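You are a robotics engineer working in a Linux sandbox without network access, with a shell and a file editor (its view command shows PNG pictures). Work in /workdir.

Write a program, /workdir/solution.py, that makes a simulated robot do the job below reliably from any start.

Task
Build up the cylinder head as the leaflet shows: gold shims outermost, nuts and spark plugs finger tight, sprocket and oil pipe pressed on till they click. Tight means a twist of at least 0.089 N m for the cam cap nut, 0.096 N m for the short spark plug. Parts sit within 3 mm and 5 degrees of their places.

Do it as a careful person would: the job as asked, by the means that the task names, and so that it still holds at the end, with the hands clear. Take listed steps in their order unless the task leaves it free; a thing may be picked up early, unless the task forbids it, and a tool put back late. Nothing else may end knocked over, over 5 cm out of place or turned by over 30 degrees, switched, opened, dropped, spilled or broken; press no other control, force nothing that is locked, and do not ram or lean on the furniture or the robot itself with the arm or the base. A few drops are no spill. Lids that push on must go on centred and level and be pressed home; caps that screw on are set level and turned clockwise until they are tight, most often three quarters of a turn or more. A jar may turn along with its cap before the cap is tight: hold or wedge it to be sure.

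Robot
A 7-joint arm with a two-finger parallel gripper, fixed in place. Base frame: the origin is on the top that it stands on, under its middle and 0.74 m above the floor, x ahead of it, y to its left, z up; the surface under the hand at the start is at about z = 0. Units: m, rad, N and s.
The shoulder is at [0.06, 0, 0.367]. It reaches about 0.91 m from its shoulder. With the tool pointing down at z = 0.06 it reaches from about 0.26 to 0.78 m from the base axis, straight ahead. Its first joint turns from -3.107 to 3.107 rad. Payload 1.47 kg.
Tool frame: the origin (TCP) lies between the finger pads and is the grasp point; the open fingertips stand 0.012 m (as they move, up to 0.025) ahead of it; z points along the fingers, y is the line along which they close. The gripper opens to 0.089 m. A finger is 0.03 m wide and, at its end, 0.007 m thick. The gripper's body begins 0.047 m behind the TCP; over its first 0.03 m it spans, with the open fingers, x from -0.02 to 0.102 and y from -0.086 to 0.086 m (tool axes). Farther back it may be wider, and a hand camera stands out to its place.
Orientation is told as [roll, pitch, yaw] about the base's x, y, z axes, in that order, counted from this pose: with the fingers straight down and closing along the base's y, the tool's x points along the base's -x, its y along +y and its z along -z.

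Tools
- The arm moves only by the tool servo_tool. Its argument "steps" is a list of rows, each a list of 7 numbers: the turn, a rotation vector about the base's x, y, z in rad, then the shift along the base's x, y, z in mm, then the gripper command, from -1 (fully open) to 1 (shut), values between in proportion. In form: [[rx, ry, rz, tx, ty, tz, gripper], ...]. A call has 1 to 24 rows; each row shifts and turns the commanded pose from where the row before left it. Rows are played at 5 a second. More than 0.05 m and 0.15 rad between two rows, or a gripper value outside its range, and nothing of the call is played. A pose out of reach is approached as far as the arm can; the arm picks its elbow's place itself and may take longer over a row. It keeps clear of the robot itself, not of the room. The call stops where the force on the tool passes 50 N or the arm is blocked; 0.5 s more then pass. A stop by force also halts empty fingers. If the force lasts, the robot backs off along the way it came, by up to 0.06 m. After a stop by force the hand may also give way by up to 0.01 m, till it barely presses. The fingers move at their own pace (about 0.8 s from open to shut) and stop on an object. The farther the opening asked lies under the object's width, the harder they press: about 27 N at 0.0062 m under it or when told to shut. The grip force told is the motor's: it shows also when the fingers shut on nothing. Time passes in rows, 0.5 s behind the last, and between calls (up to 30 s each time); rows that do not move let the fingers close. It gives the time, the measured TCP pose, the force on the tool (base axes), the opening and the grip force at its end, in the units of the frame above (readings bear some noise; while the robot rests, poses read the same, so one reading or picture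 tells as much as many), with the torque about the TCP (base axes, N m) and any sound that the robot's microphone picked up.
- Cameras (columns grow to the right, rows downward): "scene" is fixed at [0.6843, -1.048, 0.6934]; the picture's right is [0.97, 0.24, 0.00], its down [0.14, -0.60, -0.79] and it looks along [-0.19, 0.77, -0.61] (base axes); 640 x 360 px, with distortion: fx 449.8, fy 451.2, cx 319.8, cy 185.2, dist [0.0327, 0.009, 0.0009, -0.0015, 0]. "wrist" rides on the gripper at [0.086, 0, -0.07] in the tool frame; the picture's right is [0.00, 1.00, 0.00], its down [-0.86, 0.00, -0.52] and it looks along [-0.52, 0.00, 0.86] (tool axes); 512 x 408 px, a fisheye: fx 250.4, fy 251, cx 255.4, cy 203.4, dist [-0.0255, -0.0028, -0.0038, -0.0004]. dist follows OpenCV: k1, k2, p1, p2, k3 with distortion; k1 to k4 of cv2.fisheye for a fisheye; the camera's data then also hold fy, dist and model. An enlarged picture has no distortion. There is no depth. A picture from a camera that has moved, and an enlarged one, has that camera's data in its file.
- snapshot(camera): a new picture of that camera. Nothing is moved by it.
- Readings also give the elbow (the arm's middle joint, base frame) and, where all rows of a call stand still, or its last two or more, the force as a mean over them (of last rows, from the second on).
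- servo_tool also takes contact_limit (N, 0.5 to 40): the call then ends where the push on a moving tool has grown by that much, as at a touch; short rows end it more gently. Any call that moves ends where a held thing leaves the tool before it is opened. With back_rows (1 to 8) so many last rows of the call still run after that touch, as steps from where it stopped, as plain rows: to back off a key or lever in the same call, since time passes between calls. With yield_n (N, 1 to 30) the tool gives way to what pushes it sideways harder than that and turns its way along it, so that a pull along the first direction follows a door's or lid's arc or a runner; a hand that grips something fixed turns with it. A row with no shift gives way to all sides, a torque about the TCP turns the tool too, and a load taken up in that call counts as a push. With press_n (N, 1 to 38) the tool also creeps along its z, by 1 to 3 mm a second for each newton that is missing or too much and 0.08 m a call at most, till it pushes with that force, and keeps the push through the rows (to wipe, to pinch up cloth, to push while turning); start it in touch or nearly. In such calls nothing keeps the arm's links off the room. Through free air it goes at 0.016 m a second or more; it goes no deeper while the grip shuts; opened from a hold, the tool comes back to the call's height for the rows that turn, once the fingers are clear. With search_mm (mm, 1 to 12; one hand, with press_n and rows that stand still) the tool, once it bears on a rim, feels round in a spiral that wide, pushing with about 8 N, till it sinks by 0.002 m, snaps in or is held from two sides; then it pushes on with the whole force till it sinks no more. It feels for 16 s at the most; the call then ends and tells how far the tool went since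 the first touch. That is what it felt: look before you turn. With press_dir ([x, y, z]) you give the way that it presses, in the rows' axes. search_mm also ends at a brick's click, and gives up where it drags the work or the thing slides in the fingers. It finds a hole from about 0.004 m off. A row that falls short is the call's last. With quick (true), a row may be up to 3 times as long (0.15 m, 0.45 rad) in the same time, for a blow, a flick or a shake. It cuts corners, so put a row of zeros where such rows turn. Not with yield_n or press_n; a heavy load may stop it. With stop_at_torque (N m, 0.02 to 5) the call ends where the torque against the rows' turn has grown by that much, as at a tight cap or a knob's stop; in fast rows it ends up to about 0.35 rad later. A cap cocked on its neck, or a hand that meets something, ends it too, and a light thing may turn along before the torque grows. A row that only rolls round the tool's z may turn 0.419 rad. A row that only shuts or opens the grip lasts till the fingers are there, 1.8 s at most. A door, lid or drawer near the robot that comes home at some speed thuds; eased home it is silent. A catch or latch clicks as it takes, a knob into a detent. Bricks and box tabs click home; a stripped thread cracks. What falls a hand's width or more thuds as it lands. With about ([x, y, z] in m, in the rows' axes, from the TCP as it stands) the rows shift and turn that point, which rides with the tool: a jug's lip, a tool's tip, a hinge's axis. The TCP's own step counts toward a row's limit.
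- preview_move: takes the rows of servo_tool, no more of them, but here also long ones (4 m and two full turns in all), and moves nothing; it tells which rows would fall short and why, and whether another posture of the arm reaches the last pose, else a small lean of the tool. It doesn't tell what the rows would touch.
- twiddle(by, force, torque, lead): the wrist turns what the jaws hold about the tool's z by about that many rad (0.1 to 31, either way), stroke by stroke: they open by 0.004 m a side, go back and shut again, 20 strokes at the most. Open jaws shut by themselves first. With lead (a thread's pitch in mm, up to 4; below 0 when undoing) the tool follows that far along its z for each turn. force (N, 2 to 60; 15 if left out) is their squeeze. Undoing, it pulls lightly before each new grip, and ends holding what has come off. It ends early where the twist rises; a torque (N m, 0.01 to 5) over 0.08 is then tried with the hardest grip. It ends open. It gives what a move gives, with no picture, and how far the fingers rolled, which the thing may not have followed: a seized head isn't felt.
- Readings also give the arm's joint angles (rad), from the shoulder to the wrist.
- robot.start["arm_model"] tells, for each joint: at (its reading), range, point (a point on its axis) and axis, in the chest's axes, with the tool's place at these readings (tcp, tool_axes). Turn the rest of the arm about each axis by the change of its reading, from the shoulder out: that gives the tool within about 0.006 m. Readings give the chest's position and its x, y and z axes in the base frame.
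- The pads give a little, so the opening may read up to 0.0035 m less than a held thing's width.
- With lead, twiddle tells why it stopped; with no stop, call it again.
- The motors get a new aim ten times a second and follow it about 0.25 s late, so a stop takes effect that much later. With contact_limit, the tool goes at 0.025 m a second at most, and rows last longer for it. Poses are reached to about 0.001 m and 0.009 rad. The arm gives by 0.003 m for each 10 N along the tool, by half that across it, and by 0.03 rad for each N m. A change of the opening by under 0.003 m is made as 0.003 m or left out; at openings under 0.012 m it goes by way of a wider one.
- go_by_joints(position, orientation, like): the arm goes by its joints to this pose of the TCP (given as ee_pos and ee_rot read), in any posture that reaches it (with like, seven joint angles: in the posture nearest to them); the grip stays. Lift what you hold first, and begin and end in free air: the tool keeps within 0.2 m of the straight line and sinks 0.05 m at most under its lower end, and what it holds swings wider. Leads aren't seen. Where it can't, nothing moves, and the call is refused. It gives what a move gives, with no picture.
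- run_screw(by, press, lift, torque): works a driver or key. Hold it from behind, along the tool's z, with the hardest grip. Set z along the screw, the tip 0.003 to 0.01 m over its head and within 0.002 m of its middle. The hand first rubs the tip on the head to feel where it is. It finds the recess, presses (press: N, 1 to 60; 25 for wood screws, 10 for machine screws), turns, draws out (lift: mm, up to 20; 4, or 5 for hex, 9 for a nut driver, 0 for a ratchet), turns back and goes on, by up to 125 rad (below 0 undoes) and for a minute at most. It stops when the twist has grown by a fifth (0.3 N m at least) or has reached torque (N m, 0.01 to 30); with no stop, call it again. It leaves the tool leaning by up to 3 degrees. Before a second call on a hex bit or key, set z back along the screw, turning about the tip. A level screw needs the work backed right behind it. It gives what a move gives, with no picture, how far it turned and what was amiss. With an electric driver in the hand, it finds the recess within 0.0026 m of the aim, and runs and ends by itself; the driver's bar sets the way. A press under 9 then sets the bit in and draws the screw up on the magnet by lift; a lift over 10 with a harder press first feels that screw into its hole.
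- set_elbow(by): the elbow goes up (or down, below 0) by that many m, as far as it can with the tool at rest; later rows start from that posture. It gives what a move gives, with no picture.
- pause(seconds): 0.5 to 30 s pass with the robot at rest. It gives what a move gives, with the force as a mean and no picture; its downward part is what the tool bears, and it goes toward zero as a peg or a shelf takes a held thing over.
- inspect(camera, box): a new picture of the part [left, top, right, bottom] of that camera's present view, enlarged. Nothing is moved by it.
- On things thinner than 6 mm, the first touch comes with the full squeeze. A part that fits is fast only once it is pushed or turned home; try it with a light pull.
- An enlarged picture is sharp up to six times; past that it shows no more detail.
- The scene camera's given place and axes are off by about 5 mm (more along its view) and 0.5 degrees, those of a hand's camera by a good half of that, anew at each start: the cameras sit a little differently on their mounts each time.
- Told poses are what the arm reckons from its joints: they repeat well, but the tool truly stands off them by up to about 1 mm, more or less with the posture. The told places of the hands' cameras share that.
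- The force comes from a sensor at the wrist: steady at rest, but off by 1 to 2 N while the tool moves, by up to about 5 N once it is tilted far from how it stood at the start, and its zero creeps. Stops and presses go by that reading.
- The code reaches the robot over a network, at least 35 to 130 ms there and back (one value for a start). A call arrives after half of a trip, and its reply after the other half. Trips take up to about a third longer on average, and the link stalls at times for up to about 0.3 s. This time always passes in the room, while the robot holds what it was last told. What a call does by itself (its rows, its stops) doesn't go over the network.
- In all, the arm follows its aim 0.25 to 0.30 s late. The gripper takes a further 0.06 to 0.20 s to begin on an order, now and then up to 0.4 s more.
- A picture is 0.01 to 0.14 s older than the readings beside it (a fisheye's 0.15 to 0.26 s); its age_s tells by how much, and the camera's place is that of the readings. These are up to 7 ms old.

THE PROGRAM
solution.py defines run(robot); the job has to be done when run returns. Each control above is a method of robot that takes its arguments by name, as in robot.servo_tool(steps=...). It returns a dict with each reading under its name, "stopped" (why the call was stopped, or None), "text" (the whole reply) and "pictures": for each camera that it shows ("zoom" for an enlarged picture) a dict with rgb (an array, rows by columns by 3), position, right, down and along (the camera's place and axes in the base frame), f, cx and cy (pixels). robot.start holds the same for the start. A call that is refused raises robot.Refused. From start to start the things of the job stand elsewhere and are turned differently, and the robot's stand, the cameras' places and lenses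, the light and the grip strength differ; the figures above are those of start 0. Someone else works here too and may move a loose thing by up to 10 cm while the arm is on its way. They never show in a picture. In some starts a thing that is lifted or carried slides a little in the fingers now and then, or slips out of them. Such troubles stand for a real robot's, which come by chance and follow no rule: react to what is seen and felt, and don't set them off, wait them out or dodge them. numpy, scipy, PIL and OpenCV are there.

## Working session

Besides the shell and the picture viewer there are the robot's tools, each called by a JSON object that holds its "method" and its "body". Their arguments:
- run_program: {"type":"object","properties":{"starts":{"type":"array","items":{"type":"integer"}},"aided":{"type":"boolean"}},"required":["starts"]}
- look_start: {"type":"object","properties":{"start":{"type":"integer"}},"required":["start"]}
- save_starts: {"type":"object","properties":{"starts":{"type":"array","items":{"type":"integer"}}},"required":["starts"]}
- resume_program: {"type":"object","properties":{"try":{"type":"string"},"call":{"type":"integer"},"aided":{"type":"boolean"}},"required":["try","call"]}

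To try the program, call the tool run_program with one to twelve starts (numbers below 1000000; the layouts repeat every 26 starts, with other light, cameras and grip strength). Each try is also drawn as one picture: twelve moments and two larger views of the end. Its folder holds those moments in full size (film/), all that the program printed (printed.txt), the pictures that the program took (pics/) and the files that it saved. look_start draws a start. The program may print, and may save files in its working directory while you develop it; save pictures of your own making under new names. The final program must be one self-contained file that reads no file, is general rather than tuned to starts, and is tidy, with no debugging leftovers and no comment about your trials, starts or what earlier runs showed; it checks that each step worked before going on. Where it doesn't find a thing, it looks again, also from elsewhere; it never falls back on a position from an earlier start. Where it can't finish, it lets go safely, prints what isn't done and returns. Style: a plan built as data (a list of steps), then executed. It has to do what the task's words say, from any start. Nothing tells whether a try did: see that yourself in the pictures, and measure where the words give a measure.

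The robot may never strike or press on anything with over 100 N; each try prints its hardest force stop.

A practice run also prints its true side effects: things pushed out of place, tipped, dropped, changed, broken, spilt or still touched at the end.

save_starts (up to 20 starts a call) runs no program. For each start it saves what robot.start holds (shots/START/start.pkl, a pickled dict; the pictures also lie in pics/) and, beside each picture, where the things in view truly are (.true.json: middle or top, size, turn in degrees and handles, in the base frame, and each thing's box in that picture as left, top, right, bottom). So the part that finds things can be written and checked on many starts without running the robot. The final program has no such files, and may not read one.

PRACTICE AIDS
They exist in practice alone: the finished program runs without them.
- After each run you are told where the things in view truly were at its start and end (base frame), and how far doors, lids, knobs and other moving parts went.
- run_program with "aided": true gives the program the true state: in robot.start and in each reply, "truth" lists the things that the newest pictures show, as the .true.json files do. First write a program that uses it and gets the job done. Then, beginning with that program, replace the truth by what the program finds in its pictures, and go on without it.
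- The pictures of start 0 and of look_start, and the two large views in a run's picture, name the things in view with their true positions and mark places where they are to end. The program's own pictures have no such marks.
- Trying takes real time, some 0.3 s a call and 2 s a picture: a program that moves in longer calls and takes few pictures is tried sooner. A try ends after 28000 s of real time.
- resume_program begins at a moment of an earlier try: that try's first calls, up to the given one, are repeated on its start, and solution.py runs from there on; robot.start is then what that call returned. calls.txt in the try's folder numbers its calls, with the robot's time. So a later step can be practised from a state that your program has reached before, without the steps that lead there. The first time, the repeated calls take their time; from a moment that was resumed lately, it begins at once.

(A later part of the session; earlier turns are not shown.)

```bash
cd /workdir; cat src/40_hand.py src/50_bench.py
```

```text
# ---------------------------------------------------------------- the arm and its hand

FULL_OPENING = 88.8
TOOL_AT_ZERO = pose(rotation=np.diag([-1.0, 1, -1]))
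CAMERA = pose((86.3, 0, -69.4), np.column_stack([(0, 1, 0), (-0.8553, 0, -0.5182), (-0.5182, 0, 0.8553)]))
BEST_SIGHT = 0.25      # the angle to the tool's z at which the camera's view is freest of the fingers
NEAREST_WRIST = 205.0  # to the first joint's axis
FULL_STRETCH = 0.995
LEVER = 300.0          # the shift that counts as much as a turn of one rad


class Setback(Exception):
    """A try did not work, and another may."""


class DeadEnd(Exception):
    """No further try is of use."""


def downward(heading, tilt=0.0):
    """Fingers down, the camera's side toward `heading` and lifted by `tilt`."""
    return rot_z(heading) @ rot_y(-tilt) @ rot_x(PI)


def pose_error(T, goal):
    return np.r_[goal[:3, 3] - T[:3, 3], LEVER * rotvec_between(T, goal)]


def finger_reach(opening):
    return float(np.interp(opening, (35, 50, 70, FULL_OPENING), (25, 23.2, 19, 12.6)))


def grip_command(opening):
    return float(np.clip(1 - 2 * opening / FULL_OPENING, -1, 1))


def hand_boxes(narrow, wide):
    """Boxes (low corner, high corner) around the hand while its opening lies between the two."""
    tip, back, a, b = finger_reach(narrow), finger_reach(wide) - 43, narrow / 2, wide / 2
    fingers = [((-15, a, back), (15, b + 7, tip)), ((-11, a, back), (11, b + 12.5, tip - 6)),
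               ((-14, a, -50), (14, b + 22, tip - 41)), ((-14, a, -90), (14, min(b + 45, 78), tip - 50))]
    mirrored = [((lo[0], -hi[1], lo[2]), (hi[0], -lo[1], hi[2])) for lo, hi in fingers]
    body = [((-22, -54, -62), (22, 54, -47)), ((-30, -54, -85), (30, 54, -60)), ((-38, -54, -150), (38, 54, -80)),
            ((66, -22, -108), (106, 22, -52)), ((30, -10, -125), (80, 10, -78)), ((-62, -25, -125), (-30, 25, -70)),
            ((-45, -45, -295), (45, 45, -150))]
    return np.array(fingers + mirrored + body, float)


@lru_cache
def fingers_shape(opening):
    boxes = hand_boxes(opening, opening)[:10] + [[-0.7], [0.7]]
    return Shape([box(*b.T) for b in boxes], spacing=50)


class Kinematics:
    def __init__(self, start):
        model = start["arm_model"]
        chest = pose(np.array(start["chest position"]) * 1000, np.array(start["chest axes"]).T)
        self.zero, self.limits = np.array(model["at"]), np.array(model["range"])
        self.points = apply(chest, np.array(model["point"]) * 1000)
        self.axes = unit(np.array(model["axis"]) @ chest[:3, :3].T)
        self.tool = chest @ pose(np.array(model["tcp"]) * 1000, np.array(model["tool_axes"]).T)
        self.shoulder = self.points[1]
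        upper, fore = np.linalg.norm(self.points[[3, 4]] - self.points[[1, 3]], axis=1)
        self.span = upper + fore

    def forward(self, joints):
        """The tool's pose, a point on each joint's axis, and how the tool moves with each joint."""
        turns = Rotation.from_rotvec(self.axes * (joints - self.zero)[:, None]).as_matrix()
        frames = [np.eye(4)]
        for point, R in zip(self.points, turns):
            frames.append(frames[-1] @ pose(point - R @ point, R))
        tool, frames = frames[-1] @ self.tool, np.array(frames[:-1])
        points = np.einsum("kij,kj->ki", frames[:, :3, :3], self.points) + frames[:, :3, 3]
        axes = np.einsum("kij,kj->ki", frames[:, :3, :3], self.axes)
        return tool, points, np.vstack([np.cross(axes, tool[:3, 3] - points).T, LEVER * axes.T])

    def slack(self, joints):
        return np.minimum(joints - self.limits[:, 0], self.limits[:, 1] - joints)

    def swivel(self, joints):
        """How far the elbow has swung aside from the top."""
        _, shoulder, _, elbow, wrist, *_ = self.forward(joints)[1]
        a, b = (unit(np.cross(wrist - shoulder, v)) for v in (elbow - shoulder, EZ))
        return np.arccos(np.clip(a @ b, -1, 1))

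    def servoed(self, joints, T):
        """The joints after the tool has gone on to a pose near by: they move as little as they can."""
        for _ in range(3):
            tool, _, J = self.forward(joints)
            joints = joints + J.T @ np.linalg.solve(J @ J.T + 25 * np.eye(6), pose_error(tool, T))
        return joints

    def raised(self, joints):
        """The joints after the elbow has gone up with the tool at rest."""
        T = self.forward(joints)[0]
        for _ in range(40):
            idle = 0.12 * np.linalg.svd(self.forward(joints)[2])[2][-1]
            lower, higher = (self.forward(joints + s * idle)[1][3, 2] for s in (-1, 1))
            if abs(higher - lower) < 3 or self.slack(joints).min() < 0:
                break
            joints = self.servoed(joints + np.sign(higher - lower) * idle, T)
        return joints

    def outward(self, point):
        return heading_of(point - self.shoulder)

    def wrist_offset(self, T):
        return (apply(T, (0, 0, -200)) - self.shoulder)[:2]

    def kept_out(self, T, nearest):
        offset = self.wrist_offset(T)
        return shift(*(unit(offset) * max(0, nearest - np.linalg.norm(offset)))) @ T

    def roll_between(self, A, B, last_joint):
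        """The turn about the tool's z from A to B, the way round that the last joint, at its present angle, allows."""
        roll = shortest_roll(A, B)
        a, b = (self.nearest_joints(T)[0] for T in (A, B))
        wanted = b[6] - last_joint - wrap(a[6] - last_joint) - wrap(b[0] - a[0])
        return wanted + wrap(roll - wanted)

    def stretch(self, T):
        """Roughly how far the wrist is from the shoulder, as a share of the arm's length."""
        z = T[..., :3, 2]
        flange = T[..., :3, 3] - 247 * z - self.shoulder
        across = flange - (flange * z).sum(-1, keepdims=True) * z
        return np.linalg.norm(flange - 76 * unit(across), axis=-1) / self.span

    def nearest_joints(self, T):
        """Joint angles with the elbow up, and by how much they miss the pose."""
        q = np.array([heading_of(self.wrist_offset(T)), 0.3, 0, 1.7, 0, 1.0, 0])
        q[6] = shortest_roll(self.forward(q)[0], T)
        for _ in range(40):
            tool, _, J = self.forward(q)
            error = np.r_[pose_error(tool, T), -10 * q[2], -3 * q[4]]
            J = np.vstack([J, 10 * np.eye(7)[2], 3 * np.eye(7)[4]])
            step = np.linalg.solve(J.T @ J + 60 * np.eye(7), J.T @ error)
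            q += step * min(1, 0.5 / max(np.abs(step).max(), 1e-9))
            if np.abs(step).max() < 3e-3:
                break
        q[6] = wrap(q[6])
        return q, np.linalg.norm(error[:6])

    def solve(self, T):
        """Joint angles with room to spare in every joint, or None."""
        if self.stretch(T) > FULL_STRETCH or np.linalg.norm(self.wrist_offset(T)) < NEAREST_WRIST:
            return None
        q, miss = self.nearest_joints(T)
        return q if miss < 2 and (self.slack(q) > (0.1, 0.1, 0.1, 0.06, 0.1, 0.1, 0.06)).all() else None


class Hand:
    """Moves the tool and keeps the newest readings. `aim` is the pose last commanded."""

    def __init__(self, robot):
        self.robot = robot
        self.arm = Kinematics(robot.start)
        self.lens = robot.start["pictures"]["wrist"]
        self.mounting = np.eye(4)
        self.command = -1.0
        self.clicks = 0
        self.read(robot.start)
        self.aim = self.tool

    def read(self, reply):
        self.tool = pose(np.array(reply["ee_pos"]) * 1000, Rotation.from_euler("xyz", reply["ee_rot"]).as_matrix()) @ TOOL_AT_ZERO
        self.joints = np.array(reply["joint angles"])
        self.opening = reply["opening"] * 1000
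        self.force = np.array(reply["contact_force"])
        self.text = reply["text"]
        self.clicks += bool(re.search("heard:.*(snap|click)", self.text))
        self.stopped = bool(reply["stopped"]) or "out of reach" in self.text

    def follow(self, path, rests=0, **options):
        """Plays one row for each pose. Tells whether the last one was reached without a stop."""
        path = [T for A, B in zip([self.aim] + path, path) for T in between(A, B, 49.5, stride=0.149)]
        path += (path[-1:] or [self.aim]) * rests
        for start in range(0, len(path), 24):
            rows = []
            for T in path[start:start + 24]:
                rows.append([*map(float, rotvec_between(self.aim, T)), *map(float, T[:3, 3] - self.aim[:3, 3]), self.command])
                self.aim = T
            self.read(self.robot.servo_tool(steps=rows, **options))
            if self.stopped:
                self.aim = self.tool
                return False
        return True

    def line(self, goal, pace=45.0, rests=0, **options):
        return self.follow(between(self.aim, goal, pace), rests, **options)

    def settle(self, goal):
        """In free air: makes up for what the commanded pose has drifted from the measured one."""
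        if distance(self.tool, self.aim) > 1.5 or np.linalg.norm(rotvec_between(self.tool, self.aim)) > 0.012:
            self.aim = self.tool
            self.line(goal, rests=1)

    def by_joints(self, goal, joints):
        angles = Rotation.from_matrix((goal @ inv(TOOL_AT_ZERO))[:3, :3]).as_euler("xyz")
        self.read(self.robot.go_by_joints(position=(goal[:3, 3] / 1000).tolist(), orientation=angles.tolist(), like=joints.tolist()))
        self.aim = self.tool

    def raise_elbow(self):
        self.read(self.robot.set_elbow(by=0.3))
        self.aim = self.tool

    def advance(self, goal, pace, force):
        """Goes to the goal unless something holds the tool up; a mere brush doesn't end the move."""
        for _ in range(4):
            before = self.tool
            if self.line(goal, pace, contact_limit=force) or distance(self.tool, before) < 1 or distance(self.tool, goal) < 1:
                break

    def ease(self, free_force):
        """Gives way until the force is as it was in free air."""
        for _ in range(3):
            push = self.force - free_force
            if np.linalg.norm(push) > 3:
                self.line(pose(push / 3.3) @ self.aim, 5, rests=1)

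    def set_opening(self, opening):
        self.command = grip_command(opening)
        self.follow([], rests=1)

    def twiddle(self, angle, torque, lead):
        """Tells how far the fingers rolled, and whether the twist ended it. The jaws are left open."""
        self.read(self.robot.twiddle(by=angle, force=15, torque=torque, lead=lead))
        self.aim, self.command = self.tool, grip_command(self.opening)
        rolled = re.search(r"fingers rolled: (-?[\d.]+)", self.text)
        return float(rolled[1]) if rolled else 0.0, "rose to the torque" in self.text

    def picture(self, point, radius):
        """An enlarged picture of the ball of that radius around the point."""
        local = apply(inv(self.tool @ CAMERA @ self.mounting), point)
        angle = np.arctan2(np.linalg.norm(local[:2]), local[2])
        bent = angle * (1 + sum(k * angle ** (2 * i + 2) for i, k in enumerate(self.lens["dist"])))
        middle = unit(local[:2]) * bent * self.lens["f"] + (self.lens["cx"], self.lens["cy"])
        half = max(36.0, self.lens["f"] * np.arctan(radius / np.linalg.norm(local)))
        size = np.array(self.lens["rgb"].shape[1::-1])
        middle = np.clip(middle, 20, size - 20)
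        corners = np.clip([middle - half, middle + half], 0, size).round().ravel()
        reply = self.robot.inspect(camera="wrist", box=[int(c) for c in corners])
        view = View(reply["pictures"]["zoom"], self.mounting)
        view.tool = view.told @ inv(CAMERA)
        view.fingers = [(fingers_shape(round(self.opening)), view.tool)]
        return view


def shortest_roll(A, B):
    swung = turn(align(A[:3, 2], B[:3, 2])) @ A
    return heading_of(swung[:3, :3].T @ B[:3, 0])


def between(A, B, pace=45.0, roll=None, parts=1, stride=0.14):
    """Poses from A to B, `parts` to a row: the tool's z swings straight over while the tool rolls about it."""
    swing, way = align(A[:3, 2], B[:3, 2]), B[:3, 3] - A[:3, 3]
    roll = shortest_roll(A, B) if roll is None else roll
    n = parts * (int(max(np.linalg.norm(way) / pace, np.hypot(roll, np.linalg.norm(swing)) / stride)) + 1)
    return [pose(A[:3, 3] + way * s, (turn(swing * s) @ A @ rot_z(roll * s))[:3, :3]) for s in np.arange(1, n + 1) / n]


# ---------------------------------------------------------------- the bench: what stands where, and free ways

HAND_MARGINS = np.array([0, 0.3, 1, 2] * 2 + [2, 2, 2, 4, 2, 4, 6])
ARM_RADII = np.array([100, 95, 88, 80, 76, 76, 76, 68])     # from the elbow to the wrist, and at the flange
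UNIT_CUBE = box((0, 1), (0, 1), (0, 1)) > 0
ARM_BASE = Shape([rod(100, 330, 68, 12) + (60, 0, 0), box((-140, 142), (-135, 220), (0, 102))], spacing=10)


@dataclass(eq=False)
class Part:
    kind: Kind
    pose: np.ndarray
    fitted: bool = False    # on the head
    looks: int = 0          # how often it was examined where it now lies
    troubles: int = 0       # tries with it that came to nothing, and times set down

    @property
    def centre(self):
        return apply(self.pose, self.kind.shape.centre)


def corners_of(boxes):
    return np.where(UNIT_CUBE, boxes[:, 1:], boxes[:, :1]).reshape(-1, 3)


def touches(boxes, points, margins):
    points = points[(np.abs(points - (boxes.max((0, 1)) + boxes.min((0, 1))) / 2) < np.ptp(boxes, axis=(0, 1)) / 2 + 20).all(1)]
    x, y, z = points.T.copy()
    for (lo, hi), m in zip(boxes, margins):
        if ((z < hi[2] + m) & (z > lo[2] - m) & (x < hi[0] + m) & (x > lo[0] - m) & (y < hi[1] + m) & (y > lo[1] - m)).any():
            return True
    return False


class Bench:
    """The kit as last seen, and the hand's ways through it."""

    def __init__(self, hand):
        self.hand, self.arm = hand, hand.arm
        self.head = np.eye(4)
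        self.leaflet = None
        self.parts = []
        self.held, self.in_hand = None, None

    def move_head(self, head):
        for part in self.parts:
            if ground(apply(inv(self.head), part.centre)):
                part.pose = head @ inv(self.head) @ part.pose
        self.head = head

    def bodies(self, without=()):
        found = [(HEAD, self.head), (FIXTURES, self.head), (ARM_BASE, np.eye(4))] + [(LEAFLET, self.leaflet)] * (self.leaflet is not None)
        return found + [(part.kind.shape, part.pose) for part in self.parts if part is not self.held and part not in without]

    def obstacles(self, without=()):
        return np.vstack([apply(T, shape.skin) for shape, T in self.bodies(without) + [(PEGS, self.head)]]
                         + [apply(self.head, BOARD.points[BOARD.points[:, 2] > 14])])

    def height_over_ground(self, points):
        return np.minimum(BOARD.distance(apply(inv(self.head), points)), points[:, 2])

    def is_clear(self, tool, boxes, cloud, margin, headroom):
        """Whether the boxes that ride on the tool keep a margin from the cloud, and headroom over board and table."""
        margins = np.append(HAND_MARGINS, 0)[:len(boxes)]
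        if (self.height_over_ground(apply(tool, corners_of(boxes))) < np.repeat(margins + headroom, 8).clip(0)).any():
            return False
        return not touches(boxes, apply(inv(tool), cloud), (margins + margin).clip(0))

    def arm_room(self, joints, cloud):
        """The gap between the arm and the things on the bench, up to 50 mm."""
        points = self.arm.forward(joints)[1]
        links = np.vstack([np.linspace(points[3], points[4], 7), points[6]])
        high = cloud[(cloud[:, 2] > (links[:, 2] - ARM_RADII).min() - 50) & (np.hypot(cloud[:, 0] - 60, cloud[:, 1]) > 80)]
        return min((cdist(high, links) - ARM_RADII).min(initial=50), (links[:, 2] - ARM_RADII).min() - 10)

    def posture(self, tool, cloud):
        """Joint angles for the pose with the elbow up and the arm clear of the room, or None."""
        joints = self.arm.solve(tool)
        return joints if joints is not None and self.arm_room(joints, cloud) > 0 else None

    def hand_volume(self, opening=None):
        boxes = hand_boxes(*sorted((self.hand.opening, opening or self.hand.opening)))
        if self.held:
            corners = apply(self.in_hand, self.held.kind.shape.corners)
            boxes = np.vstack([boxes, [(corners.min(0), corners.max(0))]])
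        return boxes

    def ways(self, goal):
        """Paths to the goal on which the hand is clear, the lowest first: a pose for each row."""
        start, cloud, boxes = self.hand.aim, self.obstacles(), self.hand_volume()
        likelier = self.arm.roll_between(start, goal, self.hand.joints[6])
        nearest = min(NEAREST_WRIST, *(np.linalg.norm(self.arm.wrist_offset(T)) for T in (start, goal)))
        floors = np.arange(min(start[2, 3], goal[2, 3]), 450, 20)
        for by_upright, roll, floor in itertools.product((False, True), (likelier, likelier - np.copysign(2 * PI, likelier)), floors):
            up, over = (shift(z=max(0, floor - T[2, 3])) @ T for T in (start, goal))
            across = between(up, over, 45, roll, parts=2)
            if by_upright:
                a, b = (turned_about(T, T[:3, 3], align(T[:3, 2], -EZ)) for T in (up, over))
                across = between(up, a, parts=2) + between(a, b, 45, roll + wrap(shortest_roll(a, b) - roll), 2) + between(b, over, parts=2)
            across = [self.arm.kept_out(T, nearest) for T in across]
            if all(self.is_clear(T, boxes, cloud, 8, 34) for T in [up] + across[::-1]):
                rise = between(start, up) + [up] if floor > start[2, 3] else []
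                yield rise + across[1::2] + ([over] + between(over, goal) if floor > goal[2, 3] else [])

    def legs(self, path):
        """The path, split where the elbow has to be raised; None if the arm can't follow it clear of the room."""
        arm, joints, cloud, legs = self.arm, self.hand.joints, self.obstacles(), [[]]
        least_room, least_slack = min(0, self.arm_room(joints, cloud)) - 5, min(0.05, arm.slack(joints).min()) - 0.02
        for T in path:
            onward = arm.servoed(joints, T)
            is_tight = self.arm_room(onward, cloud) < 50 or arm.slack(onward).min() < 0.1
            if arm.swivel(onward) > (0.35 if is_tight else 0.8) and np.abs((raised := arm.raised(joints)) - joints).max() > 0.2:
                onward = arm.servoed(raised, T)
                legs.append([])
            is_reached = np.linalg.norm(pose_error(arm.forward(onward)[0], T)) < 3
            if not is_reached or self.arm_room(onward, cloud) < least_room or arm.slack(onward).min() < least_slack:
                return None
            legs[-1].append(T)
            joints = onward
        return legs

    def route(self, goal):
        return next(filter(None, map(self.legs, self.ways(goal))), None)

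    def play(self, legs):
        if not legs:
            raise Setback("no free way")
        for k, leg in enumerate(legs):
            if k:
                self.hand.raise_elbow()
            if leg and not self.hand.follow(leg, rests=leg is legs[-1]):
                raise Setback("stopped on the way")

    def unwind(self):
        """Brings joints that have turned against each other back to the plain posture, high above the bench."""
        hand, outward = self.hand, self.arm.outward(self.hand.aim[:3, 3])
        side = wrap(heading_of(hand.aim[:, 1]) + PI / 2 - outward).clip(-2.5, 2.5)
        above = shift(*self.arm.shoulder[:2]) @ rot_z(outward) @ shift(450, 0, 345) @ downward(side)
        self.play(self.route(above) or list(itertools.islice(self.ways(above), 1)))
        hand.by_joints(above, self.arm.solve(above))

    def make_opening(self, opening):
        """Sets the fingers, as far above their present place as they need room for it."""
        hand, cloud, boxes = self.hand, self.obstacles(), self.hand_volume(opening)
        lift = next((z for z in range(0, 300, 20) if self.is_clear(shift(z=z) @ hand.aim, boxes, cloud, 8, 34)), 0)
        if lift:
            self.play([between(hand.aim, shift(z=lift) @ hand.aim)])
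        if abs(opening - hand.opening) < 3.5:   # the fingers make no small changes
            hand.set_opening(opening + 7)
        hand.set_opening(opening)

    def travel(self, goal, opening=None):
        hand = self.hand
        if opening and abs(opening - hand.opening) > 0.7:
            self.make_opening(opening)
        if (np.abs(hand.joints[[2, 4]]) > (1.6, 2.4)).any() or not (legs := self.route(goal)):
            self.unwind()
            legs = self.route(goal)
        self.play(legs)
        hand.settle(goal)

    def viewpoint(self, point, away, side=0.0, slant=0.0):
        """A tool pose whose camera sees the point. `side` turns the camera's side away from outward,
        `slant` turns its sight from straight down toward that side; both give way where the arm needs it."""
        cloud, boxes = self.obstacles(), self.hand_volume()
        choices = itertools.product((0, 0.5, -0.5, 1, -1), (0, 0.3, -0.3, 0.6, -0.6), (1, 1.3))
        for turned, leant, farther in sorted(choices, key=lambda c: abs(c[0]) + 1.2 * abs(c[1]) + 2 * c[2]):
            T = downward(self.arm.outward(point) + side + turned, BEST_SIGHT + slant + leant)
            T = pose(point - apply(T @ pose(CAMERA[:3, 3]) @ rot_y(-BEST_SIGHT), (0, 0, away * farther))) @ T
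            if self.is_clear(T, boxes, cloud, 25, 40) and self.posture(T, cloud) is not None:
                return T
        raise Setback("no place to look from")

    def look(self, point, radius, away, side=0.0, slant=0.0):
        self.travel(self.viewpoint(point, away, side, slant))
        return self.hand.picture(point, radius)
```

```bash
cd /workdir; cat src/55_scout.py
```

```text
# ---------------------------------------------------------------- looking around

SEARCH_AREA = (-400, 400), (TABLE_EDGE + 2, 230)
STATIONS = [(0, -90), (160, -90), (320, -90), (320, 135), (160, 135), (0, 135), (-160, 135), (-320, 135), (-320, -90), (-160, -90)]
PLAIN, DOUBTFUL, ABSENT = 0.06, -0.04, -0.3     # evidence for a part, as a share of its girth
SEEN, CLEARLY_SEEN, HEAD_SEEN = 0.45, 0.62, 0.22    # matches at which a thing counts as being where it is expected
HOME = 2.5      # the gap at which a part counts as seated


class Scout:
    """Finds the kit and keeps the bench's picture of it up to date."""

    def __init__(self, bench):
        self.bench, self.hand = bench, bench.hand
        self.mistaken = []      # parts that were not there when looked at from near

    def find_head(self):
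        bench, hand = self.bench, self.hand
        hand.line(shift(z=max(0, 345 - hand.aim[2, 3])) @ hand.aim)
        for bench.head in board_guesses(View(hand.robot.start["pictures"]["scene"])):
            middle = apply(bench.head, (0, -20, DECK))
            above = bench.viewpoint(middle, 400)
            hand.by_joints(above, hand.arm.solve(above))
            views = [hand.picture(middle, 160)]
            fit = find_head(views[0], bench.head)
            if fit.match > 0.55:
                bench.head = levelled(fit.pose)
                views += [bench.look(apply(bench.head, (0, -20, DECK)), 125, 240, *way) for way in ((1.7, -0.3), (-1.7, 0.1))]
                hand.mounting, bench.head = calibrate(views, bench.head)
                return
        raise DeadEnd("the cylinder head was not found")

    def find_head_again(self):
        bench = self.bench
        fit = find_head(bench.look(apply(bench.head, (0, -20, DECK)), 170, 380), bench.head)
        if fit.match > SEEN and distance(fit.pose, bench.head) > 2.5:
            bench.move_head(levelled(fit.pose))

    def survey(self, side=0.0):
        """Looks over the whole bench for the parts that are missing."""
        bench, views, wide = self.bench, [], []
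        for u, v in STATIONS:
            views.append(bench.look(apply(bench.head, (u, v, BOARD_TOP)), 165, 355, side))
            if bench.leaflet is None and v > 0 and abs(u) < 200:
                wide.append(self.hand.picture(apply(bench.head, (u, 270, BOARD_TOP)), 260))
        if wide:
            bench.leaflet = find_leaflet(wide, bench.head)
            bench.parts = [Part(kind, bench.head @ kind.homes[0], looks=1) for kind in KINDS.values() if len(kind.homes) == 1]
            for T in bench.head @ SHIMS[0].homes:
                shares = [tint_of(kind, T, views) for kind in SHIMS]
                if max(shares) > 0.3:
                    bench.parts.append(Part(SHIMS[np.argmax(shares)], T, looks=1))
        self.take_stock(views, *SEARCH_AREA, DOUBTFUL)

    def search_near(self, place):
        """Looks for missing parts as far around the place as a thing may be moved."""
        u, v, _ = apply(inv(self.bench.head), place)
        views = [self.bench.look(apply(self.bench.head, (u, v, BOARD_TOP)), 175, 355, side) for side in (-0.7, 0.7)]
        self.take_stock(views, (u - 150, u + 150), (max(v - 150, TABLE_EDGE + 2), v + 150), PLAIN)

    def take_stock(self, views, x, y, least):
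        bench = self.bench

        def convinces(kind, fit):
            centre = apply(fit.pose, kind.shape.centre)
            mistakes = sum(part.kind is kind and np.linalg.norm(part.centre - centre) < 10 for part in self.mistaken)
            return fit.evidence > (least + 0.12 * mistakes ** 2) * kind.shape.girth

        self.forget_missing(views)
        wanted = {kind: kind.count - sum(part.kind is kind for part in bench.parts) for kind in KINDS.values() if kind.rests}
        for kind, fit in find_parts({kind: n for kind, n in wanted.items() if n}, views, bench.head, bench.bodies(), x, y, convinces):
            bench.parts.append(Part(kind, fit.pose))

    def forget_missing(self, views):
        """Drops the loose parts that the pictures show not to be where they were."""
        bench = self.bench
        loose = [part for part in bench.parts if part.kind.rests and not part.fitted and part is not bench.held]
        for view in views:
            view.explain(bench.bodies(loose), bench.head)
        for part in loose:
            shape, near = part.kind.shape, showing(views, part.centre, 25)
            fit = refine(shape, part.pose, near, slack=(2, 2, 0.3, 0.01, 0.01, 0.05), screens=bench.bodies([part]))
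            if fit.evidence < ABSENT * shape.girth:
                bench.parts.remove(part)

    def loose_part(self, kind):
        """A part of that kind that has been seen from near: one that gave no trouble, and stands upright if any does."""
        bench = self.bench
        for side in (1.5, -1.5, 0.7, None):
            while loose := [part for part in bench.parts if part.kind is kind and not part.fitted]:
                part = min(loose, key=lambda part: part.troubles - 0.9 * abs(part.pose[2, 2]))
                if part.looks or self.verify(part):
                    return part
            for part in [Part(kind, bench.head @ T) for T in kind.homes]:
                if all(np.linalg.norm(other.centre - part.centre) > 12 for other in bench.parts) and self.examine(part):
                    bench.parts.append(part)
                    return part
            if side:
                self.survey(side)
        raise DeadEnd(f"no {kind.name} was found")

    def lose(self, part):
        self.bench.parts.remove(part)
        self.search_near(part.centre)

    def trace_dropped(self, part, step):
        """Finds a part that fell out of the fingers: on its seat, near where it fell, or anywhere."""
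        bench = self.bench
        if np.linalg.norm((part.centre - step.pose_at(bench.head, 0)[:3, 3])[:2]) < 15:
            step.part, part.fitted, part.pose = part, True, step.pose_at(bench.head, step.engage)
            self.gauge(step)
            return
        step.part = None
        self.lose(part)
        if sum(other.kind is part.kind for other in bench.parts) < part.kind.count:
            self.survey()

    def verify(self, part):
        """Examines a loose part, and looks for it round about if it is not there."""
        there = self.examine(part)
        if not there:
            self.mistaken.append(part)
            self.lose(part)
        return there

    def examine(self, part):
        """Sees from two sides how a loose part lies. Tells whether it is there."""
        bench, kind, before = self.bench, part.kind, part.centre
        radius, others = kind.shape.radius + 25, bench.bodies([part])

        def merit(fits):
            return sum(fit.evidence for fit in fits) - 0.3 * kind.shape.girth * (not is_stable(kind, fits[0].pose, bench.head, others))

        views = [bench.look(before, radius, 160 + radius, *way) for way in ((-0.8, -0.5), (0.8, -0.2))]
        for view in views:
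            view.explain(others, bench.head)
        fits = [refine(kind.shape, part.pose, views, (4, 3, 2, 1.2, 0.8), (3, 3, 0.3, 0.01, 0.01, 0.05), screens=others)]
        fits += identify(kind, before, views, bench.head, others, reach=10, tries=9)
        fit, edges = max(((fit, edge_support(kind.shape, fit.pose, views, others)) for fit in fits), key=merit)
        if fit.evidence < PLAIN * kind.shape.girth and edges.match < CLEARLY_SEEN or kind.tint and tint_of(kind, fit.pose, views) < 0.1:
            return False
        turned = kind.twin is not None and fit.pose[:3, 2] @ part.pose[:3, 2] < -0.5
        part.pose = fit.pose @ kind.twin if turned else fit.pose
        if kind.hollow:
            self.tell_ends(part, views)
        part.looks = 1 + part.looks * (np.linalg.norm(part.centre - before) < 3)
        return True

    def tell_ends(self, part, views):
        bench, others = self.bench, self.bench.bodies([part])
        vote = right_way_round(part.kind, part.pose, views, others)
        along = wrap(heading_of(part.pose[:, 2]) - bench.arm.outward(part.centre))
        for side, slant in itertools.product([wrap(2 * along) / 2], (-0.7, 0.6)):
            if abs(vote) < 25:
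                vote += right_way_round(part.kind, part.pose, [bench.look(part.centre, 30, 180, side, slant)], others)
        if vote < 0:
            part.pose = part.pose @ part.kind.twin

    def track(self, part):
        """Corrects the pose of the part under the hand. Tells whether it is still there, as far as can be seen."""
        shape = part.kind.shape
        view = self.hand.picture(part.centre, shape.radius + 15)
        fit = refine(shape, part.pose, [view], slack=(3, 3, 0.2, 0.01, 0.01, 0.03), screens=self.bench.bodies([part]))
        if fit.length < 2.5 * shape.radius:
            return True
        if fit.match < SEEN or part.kind.tint and tint_of(part.kind, fit.pose, [view]) < 0.05:
            return False
        part.pose = fit.pose
        return True

    def sight_grip(self):
        """Sees how the part sits in the fingers while it still lies where it was."""
        bench, shape = self.bench, self.bench.held.kind.shape
        view = self.hand.picture(apply(self.hand.tool @ bench.in_hand, shape.centre), shape.radius + 10)
        fit = refine(shape, view.tool @ bench.in_hand, [view], (2, 1.2, 0.8), (1.5, 1.5, 0.2, 0.01, 0.01, 0.01), screens=bench.bodies())
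        if fit.match > SEEN:
            bench.in_hand = inv(view.tool) @ fit.pose

    def sight_slip(self, view):
        """Sees whether the held part has slid or swung between the pads."""
        bench, shape, axes = self.bench, self.bench.held.kind.shape, view.tool[:3, :3]
        T, screens, pinch = view.tool @ bench.in_hand, bench.bodies(), apply(view.tool, (0, 0, 18))
        firm = refine(shape, T, [view], (1.2, 0.8), (0.15, 0.15, 0.15, 0.002, 0.002, 0.002), axes, screens)
        starts = [pose(-drop * retreat_of(view.tool)) @ turned_about(T, pinch, swing * axes[:, 1])
                  for drop, swing in ((0, 0), (3, 0), (7, 0), (0, 0.12), (0, -0.12), (0, 0.25), (0, -0.25))]
        slid = max((refine(shape, S, [view], slack=(1, 0.3, 3, 0.004, 0.15, 0.004), axes=axes, screens=screens) for S in starts),
                   key=lambda fit: fit.evidence)
        moved = np.linalg.norm(apply(slid.pose, shape.corners) - apply(T, shape.corners), axis=1).max()
        marked = moved > 2.5 or np.linalg.norm(rotvec_between(T, slid.pose)) > 0.09
        bench.in_hand = inv(view.tool) @ (slid if marked and slid.match > max(firm.match + 0.12, SEEN) else firm).pose

    def sight_head(self, view):
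        """The head frame as this picture shows it."""
        bench = self.bench
        screens = [(part.kind.shape, part.pose) for part in bench.parts if part.fitted and part is not bench.held]
        screens += [(bench.held.kind.shape, view.tool @ bench.in_hand)] if bench.held else []
        return refine(HEAD, bench.head, [view], (4, 3, 2, 1.2, 0.8), (3, 3, 0.3, 0.002, 0.002, 0.005), screens=screens)

    def sight_seat(self, step):
        """The head frame and the held part's pose, both from one picture."""
        bench, shape = self.bench, step.kind.shape
        view = self.hand.picture(apply(step.pose_at(bench.head, step.engage), shape.centre), max(65, shape.radius + 20))
        self.sight_slip(view)
        fit = self.sight_head(view)
        if fit.match < HEAD_SEEN:
            raise Setback("the head is not where it was")
        if distance(fit.pose, bench.head) > 2.5:
            bench.move_head(levelled(fit.pose))
        return fit.pose, view.tool @ bench.in_hand

    def gauge(self, step):
        """Sees how far the part that was let go is from its seat."""
        bench, part, shape = self.bench, step.part, step.kind.shape
        radius, others, views = max(50, shape.radius + 15), bench.bodies([part]), []
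        gaps = np.linspace(0, max(step.gap_of(bench.head, part.pose)[0], step.thread, 3), 3)
        axes = turn(align(EZ, step.out(bench.head)))[:3, :3]
        for way in (None, (1.3, -0.5), (-1.3, -0.5)):
            view = bench.look(part.centre, radius, 150 + radius, *way) if way else self.hand.picture(part.centre, radius)
            head = self.sight_head(view)
            if head.match > HEAD_SEEN:
                view.camera = bench.head @ inv(head.pose) @ view.camera
            views.append(view)
            starts = [step.pose_at(bench.head, gap) @ rot_z(roll) for gap in gaps for roll in headings(60 if step.thread else 1, 20)]
            fit = max((refine(shape, T, views, (2, 1.2, 0.8), (0.3, 0.3, 3, 0.01, 0.01, 0.01), axes, others) for T in starts),
                      key=lambda fit: fit.evidence)
            if not step.guided:
                beside = slide(shape, step.pose_at(bench.head, 1), views, 14)[1]
                beside = refine(shape, beside, views, slack=(3, 3, 1, 0.05, 0.05, 0.05), screens=others)
                fit = beside if beside.match > fit.match + 0.12 else fit
            seen = fit.match > SEEN and not (part.kind.tint and tint_of(part.kind, fit.pose, views) < 0.05)
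            if seen and step.has_reached(bench.head, fit.pose, HOME + step.thread * (not step.fast)):
                break
        if not seen:
            step.part, step.fast = None, False
            self.lose(part)
            raise Setback("it is not on its seat")
        part.pose = fit.pose
```

```bash
cd /workdir; cat src/60_grasp.py
```

```text
# ---------------------------------------------------------------- choosing how to take a part and where to put it

HOVER = 40.0
LEAN_RANGE = np.radians((-36, 63))
# Room beside each pad, distance of the hand from other things, and the dislike of having no more than that.
ROOMS = ((2.0, -4.0, 3.0), (2.5, 0.3, 1.0), (4.0, 1.2, 0.25), (5.0, 3.0, 0.0))
SET_DOWN_COST, AWKWARD = 1.2, 2.5


@dataclass(eq=False)
class Hold:
    tool: np.ndarray    # in the part's frame
    width: float
    cost: float = 0.0
    skew: float = 0.0   # how much wider than that the part is until the pads have turned it square

    def boxes(self, gap):
        return hand_boxes(self.width, self.width + self.skew + 2 * gap)

    @property
    def axial(self):
        return abs(self.tool[2, 2]) > 0.997 and np.hypot(*apply(self.tool, (0, 0, 20))[:2]) < 2.2


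@dataclass
class Stance:
    tool: np.ndarray
    opening: float
    cost: float
    way: np.ndarray     # from there to where the hand hovers before and after


@dataclass
class Move:
    hold: Hold
    pick: Stance
    put: Stance
    in_hand: np.ndarray     # the part in the tool frame
    to_seat: bool = False

    @property
    def cost(self):
        return self.hold.cost + self.pick.cost + self.put.cost


@lru_cache
def holds_of(kind):
    """Every way of pinching the part in which nothing but the pads touches it."""
    holds = []
    for point, closing, width, dislike in kind.pinches:
        frame = pose(point) @ turn(align(EY, closing) if closing[1] > -1 else PI * EZ)
        boxes = hand_boxes(width + 1.5, width + 1.5)
        for swing, aside, bite in itertools.product(headings(360, 10), (0, -6, 6, -11, 11), kind.bites):
            tool = frame @ rot_y(swing) @ shift(-aside, 0, bite - finger_reach(width))
            if not touches(boxes, apply(inv(tool), kind.shape.skin), 0 * HAND_MARGINS):
                holds.append(Hold(tool, width, dislike + 0.003 * aside ** 2 + 0.02 * (max(kind.bites) - bite)))
    return holds


def retreat_of(tool):
    """The way out of a pinch: as nearly upward as the pads allow."""
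    return unit(EZ - tool[2, 1] * tool[:3, 1])


def comes_free(part, way, cloud):
    """Whether the part, taken out that way and then upward, gets past what hangs over it."""
    shape = part.kind.shape
    roof = cloud[cloud[:, 2] > apply(part.pose, shape.corners)[:, 2].max() + 1]
    roof = roof[np.linalg.norm((roof - part.centre)[:, :2], axis=1) < shape.radius + np.linalg.norm(way[:2])]
    path = [s * way for s in (0.3, 0.6, 1)] + [way + z * EZ for z in (12, 24, 36, 48)]
    return not any((shape.distance(apply(inv(part.pose), roof - offset)) < 0).any() for offset in path)


def settled(kind, T, head):
    """How a part that is let go at that pose comes to lie."""
    up = T[:3, :3] @ kind.ups[np.argmax(kind.ups @ T[2, :3])]
    weight = apply(T, kind.shape.balance)
    return shift(*weight[:2], ground(apply(inv(head), weight))) @ resting(kind.shape, turn(align(up, EZ)) @ pose(rotation=T[:3, :3]))


class Planner:
    def __init__(self, bench):
        self.bench, self.arm = bench, bench.arm
        self.shunned = []   # tool poses at which something went wrong

    def ranked(self, tools, extra=0.0):
        """The tool poses that the arm may well reach, the handiest first: (cost, pose)."""
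        x, y, z, place = np.moveaxis(tools[:, :3], -1, 0)
        lean, bank = np.arctan2(x[:, 2], -z[:, 2]), np.arcsin(y[:, 2].clip(-1, 1))
        wrist = (place - 200 * z - self.arm.shoulder)[:, :2]
        side = np.abs(wrap(heading_of(y.T) + PI / 2 - heading_of(wrist.T)))
        stretch = self.arm.stretch(tools)
        cost = extra + lean ** 2 * np.where(lean < 0, 1.6, 0.8) + 5 * bank ** 2 + 0.04 * side ** 2
        cost += 2 * (side - 2.6).clip(0) + 6 * (stretch - 0.92).clip(0)
        for T in self.shunned:
            cost += 0.8 * np.exp(-(((tools - T)[:, :3] / (0.5, 0.5, 0.5, 15)) ** 2).sum((1, 2)))
        valid = ((LEAN_RANGE[0] < lean) & (lean < LEAN_RANGE[1]) & (np.abs(bank) < 0.7) & (side < 3.0)
                 & (stretch < FULL_STRETCH) & (np.linalg.norm(wrist, axis=1) > NEAREST_WRIST))
        return [(cost[k], tools[k]) for k in np.argsort(cost) if valid[k]]

    def room(self, tool, hold, cloud, way=None, way_in=np.zeros(3)):
        """The best stance at the pose that the hand can get to and leave that way (else upward), and get to from `way_in`."""
        stance, way = None, HOVER * retreat_of(tool) if way is None else way
        path = [s * way for s in (0, 0.3, 0.6, 1)] + [way + 40 * EZ] + [way_in, way_in / 2] * int(way_in.any())
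        for gap, margin, dislike in ROOMS:
            boxes = hold.boxes(gap)
            if not all(self.bench.is_clear(pose(offset) @ tool, boxes, cloud, margin, min(margin, 0.3)) for offset in path):
                break
            stance = Stance(tool, hold.width + hold.skew + 2 * gap, dislike, way)
        return stance

    def room_to_take(self, part, tool, hold, cloud):
        """The best stance for lifting the part; a hand that leans far may instead draw it back from under something."""
        stances = [self.room(tool, hold, cloud)]
        if tool[2, 2] > -0.8 and (stances[0] is None or stances[0].cost > 1 or not comes_free(part, stances[0].way, cloud)):
            back = np.cross(tool[:3, 1], retreat_of(tool))
            drawn = self.room(tool, hold, cloud, -55 * back * np.sign(back @ tool[:3, 2]) + 6 * retreat_of(tool))
            stances.append(drawn and replace(drawn, cost=drawn.cost + 0.8))
        return min((stance for stance in stances if stance and comes_free(part, stance.way, cloud)), key=lambda s: s.cost, default=None)

    def best_stance(self, ranked, part, hold, cloud, limit, taking=False, way_in=np.zeros(3), dislike=lambda T: 0):
        best, screens = None, [(shape, inv(T)) for shape, T in self.bench.bodies([part]) if shape.radius > 100]
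        for cost, tool in ranked:
            if cost >= limit:
                break
            stance = self.room_to_take(part, tool, hold, cloud) if taking else self.room(tool, hold, cloud, way_in=way_in)
            if stance:
                hover = pose(stance.way) @ tool
                points, eye = apply(tool @ inv(hold.tool), part.kind.shape.core[:8]), apply(hover, CAMERA[:3, 3])
                hidden = np.any([shape.hides(apply(S, points), apply(S, eye)) for shape, S in screens], axis=0)
                stance.cost += cost + 1.2 * hidden.mean() * (not way_in.any())
                stance.cost += stance.cost < limit and dislike(tool @ inv(hold.tool))
                if stance.cost < limit and all(self.bench.posture(T, cloud) is not None for T in (tool, hover, pose(way_in) @ tool)):
                    best, limit = stance, stance.cost
        return best

    def choose(self, part, holds, puts_for, limit=np.inf, **terms):
        """The cheapest move; `puts_for` ranks the tool poses at which a hold may put the part."""
        cloud, options, best = self.bench.obstacles([part]), [], None
        for hold in holds:
            picks = self.ranked(part.pose @ part.kind.symmetries @ hold.tool)
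            puts = picks and puts_for(hold)
            if puts:
                options.append((hold.cost + picks[0][0] + puts[0][0], hold, picks, puts))
        for least, hold, picks, puts in sorted(options, key=lambda option: option[0]):
            if least >= limit:
                break
            pick = self.best_stance(picks, part, hold, cloud, limit - hold.cost - puts[0][0], taking=True)
            put = pick and self.best_stance(puts, part, hold, cloud, limit - hold.cost - pick.cost, **terms)
            if put:
                best = Move(hold, pick, put, inv(pick.tool) @ part.pose)
                limit = best.cost
        return best

    def move_for(self, part, step):
        """Straight to the seat where that is handy, else first to a better place or attitude on the bench."""
        direct = self.to_seat(part, step)
        if direct and (part.fitted or len(part.kind.homes) == 1 or direct.cost < AWKWARD + part.troubles):
            return direct
        move = self.to_bench(part, step, holds_of(part.kind), direct) or direct
        if move is None or move.pick.cost > AWKWARD:
            move = self.to_bench(part, step, self.odd_holds(part), move) or move
        return move

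    def odd_holds(self, part):
        """Shallow and skewed pinches, for a part that lies where the plain ones can't get it."""
        kind, holds, rng = part.kind, [], np.random.default_rng(part.troubles)
        skin, cloud = apply(part.pose, kind.shape.skin), self.bench.obstacles([part])
        for _ in range(20000):
            point, closing, width, dislike = kind.pinches[rng.integers(len(kind.pinches))]
            frame = part.pose @ rng.choice(kind.symmetries) @ pose(point)
            closing = frame[:3, :3] @ closing
            skew, lean, aside, bite = rng.uniform((-0.7, LEAN_RANGE[0], -13, 2.5), (0.7, 0.9, 13, 6))
            heading = heading_of(closing) + rng.choice((-PI / 2, PI / 2)) + skew * abs(skew) / 0.7
            tool = pose(frame[:3, 3]) @ downward(heading, lean) @ shift(-aside, 0, bite - finger_reach(width))
            if abs(closing[2]) < 0.4 and self.ranked(tool[None]):
                x, y, z = apply(inv(tool), skin).T
                span = 2 * np.abs(y[(np.abs(x) < 16) & (z < finger_reach(width) + 1)]).max(initial=width / 2)
                hold = Hold(inv(part.pose) @ tool, width, dislike + 0.003 * aside ** 2 + 0.2 * (6 - bite) + 2 * skew ** 2, span - width)
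                if span < 80 and self.room_to_take(part, tool, hold, cloud):
                    holds.append(hold)
            if len(holds) == 200:
                break
        return holds

    def to_seat(self, part, step, limit=np.inf):
        bench, holds = self.bench, holds_of(part.kind)
        if step.thread and (part.fitted or not step.stands):
            cloud, home = bench.obstacles([part]), step.pose_at(bench.head, 0)
            holds = [hold for hold in holds if hold.axial and all(
                bench.is_clear(T, hold.boxes(4), cloud, -1, 0) for T in home @ rolls(12) @ hold.tool)]
        seats = step.pose_at(bench.head, step.thread + step.play - 1.5) @ rolls(ROUND if step.thread else step.kind.spins)
        move = self.choose(part, holds, lambda hold: self.ranked(seats @ hold.tool), limit, way_in=step.out(bench.head) * step.standoff)
        return move and replace(move, to_seat=True)

    def to_bench(self, part, step, holds, rival):
        """A move, cheaper than the rival, that sets the part down on a free spot, as nearly in its final attitude as may be."""
        if not part.kind.rests:
            return None
        spots, top, cloud, known = self.free_spots(part), step.seat[2, :3], self.bench.obstacles([part]), {}

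        def dislike(T):
            T = settled(part.kind, T, self.bench.head)
            key = tuple(np.r_[apply(T, part.kind.shape.balance) / 20, 5 * T[:3, :3] @ top].round())
            if key not in known:
                known[key] = 0 if abs(T[2, :3] @ top) > 0.5 else self.cost_of_lying(part, T, step, cloud)
            return known[key]

        limit = rival.cost if rival else np.inf
        return self.choose(part, holds, lambda hold: self.bench_puts(part, hold, spots, top), limit, dislike=dislike)

    def cost_of_lying(self, part, T, step, cloud):
        """How hard it is to go on with a part that is left lying at that pose: it must be stood up, or go straight to its seat."""
        top = step.seat[2, :3]
        if (part.kind.ups @ top).max() < 0.5:
            before, part.pose = part.pose, T
            onward, part.pose = self.to_seat(part, step, AWKWARD - 0.3), before
            return 0 if onward else AWKWARD
        probe = pose(apply(T, part.kind.shape.centre) + 3 * EZ) @ downward(heading_of(T[:3, :3] @ top), -0.5) @ shift(z=-25)
        handy = self.ranked(probe[None])
        is_open = handy and handy[0][0] < 0.8 and self.room(probe, Hold(probe, 30), cloud)
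        return 0 if is_open and self.bench.posture(probe, cloud) is not None else np.inf

    def put_away(self, part, hold, step):
        """Where a part that is in the hand may be set down; None for one that is better put back."""
        puts = [] if len(part.kind.homes) == 1 else self.bench_puts(part, hold, self.free_spots(part), step.seat[2, :3])
        return self.best_stance(puts, part, hold, self.bench.obstacles([part]), np.inf)

    def bench_puts(self, part, hold, spots, top):
        """Ranked tool poses that set the part down. It may be let go leaning by less than would topple it."""
        kind, found = part.kind, []
        frames = np.array([pose(spot) @ roll for spot in spots for roll in rolls(ROUND)]).reshape(-1, 4, 4)
        turns, corners = np.arccos((kind.ups @ top).clip(-1, 1)), corners_of(hold.boxes(4))
        for (x, y, z), still_to_turn in zip(kind.ups @ hold.tool[:3, :3], turns - turns.min()):
            lean = np.arctan2(x, -z)
            for left in np.radians((0, 10, 20, 28)) if abs(y) < 0.05 else ():
                tool = downward(0, lean - np.sign(lean) * left)
                tool = pose(resting(kind.shape, tool @ inv(hold.tool))[:3, 3] - (tool @ inv(hold.tool))[:3, 3]) @ tool
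                if left <= abs(lean) and (apply(tool, corners)[:, 2] > np.repeat(HAND_MARGINS, 8) + 1).all():
                    found += self.ranked(frames @ tool, 3 * left ** 2 + 4 * still_to_turn + SET_DOWN_COST)[:60]
        return sorted(found, key=lambda put: put[0])

    def free_spots(self, part):
        """A few places with room all round, well within reach and near the part."""
        bench = self.bench
        local = grid((-420, 421), (-100, 230), 0, 15).reshape(-1, 3)
        local[:, 2] = ground(local)
        around = box((-1, 1), (-1, 1), (0,)) * (part.kind.shape.radius + 12)
        local = local[(ground(local[:, None] + around) == local[:, 2:]).all(1)]
        places, cloud = apply(bench.head, local), bench.obstacles([part])
        room = cKDTree(cloud[cloud[:, 2] > BOARD_TOP + 1, :2]).query(places[:, :2])[0] - part.kind.shape.radius
        reach = np.linalg.norm((places - self.arm.shoulder)[:, :2], axis=1)
        cost = (np.linalg.norm(places - part.centre, axis=1) / 400 + (60 - room).clip(0) / 20
                + (np.abs(reach - 500) - 120).clip(0) / 50 + (local[:, 2] == 0) * (0.4 + (-40 - local[:, 1]).clip(0) / 50))
        spots = []
        for k in np.argsort(cost):
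            if room[k] > 20 and len(spots) < 5 and all(np.linalg.norm(places[k] - spot) > 60 for spot in spots):
                spots.append(places[k])
        return spots
```

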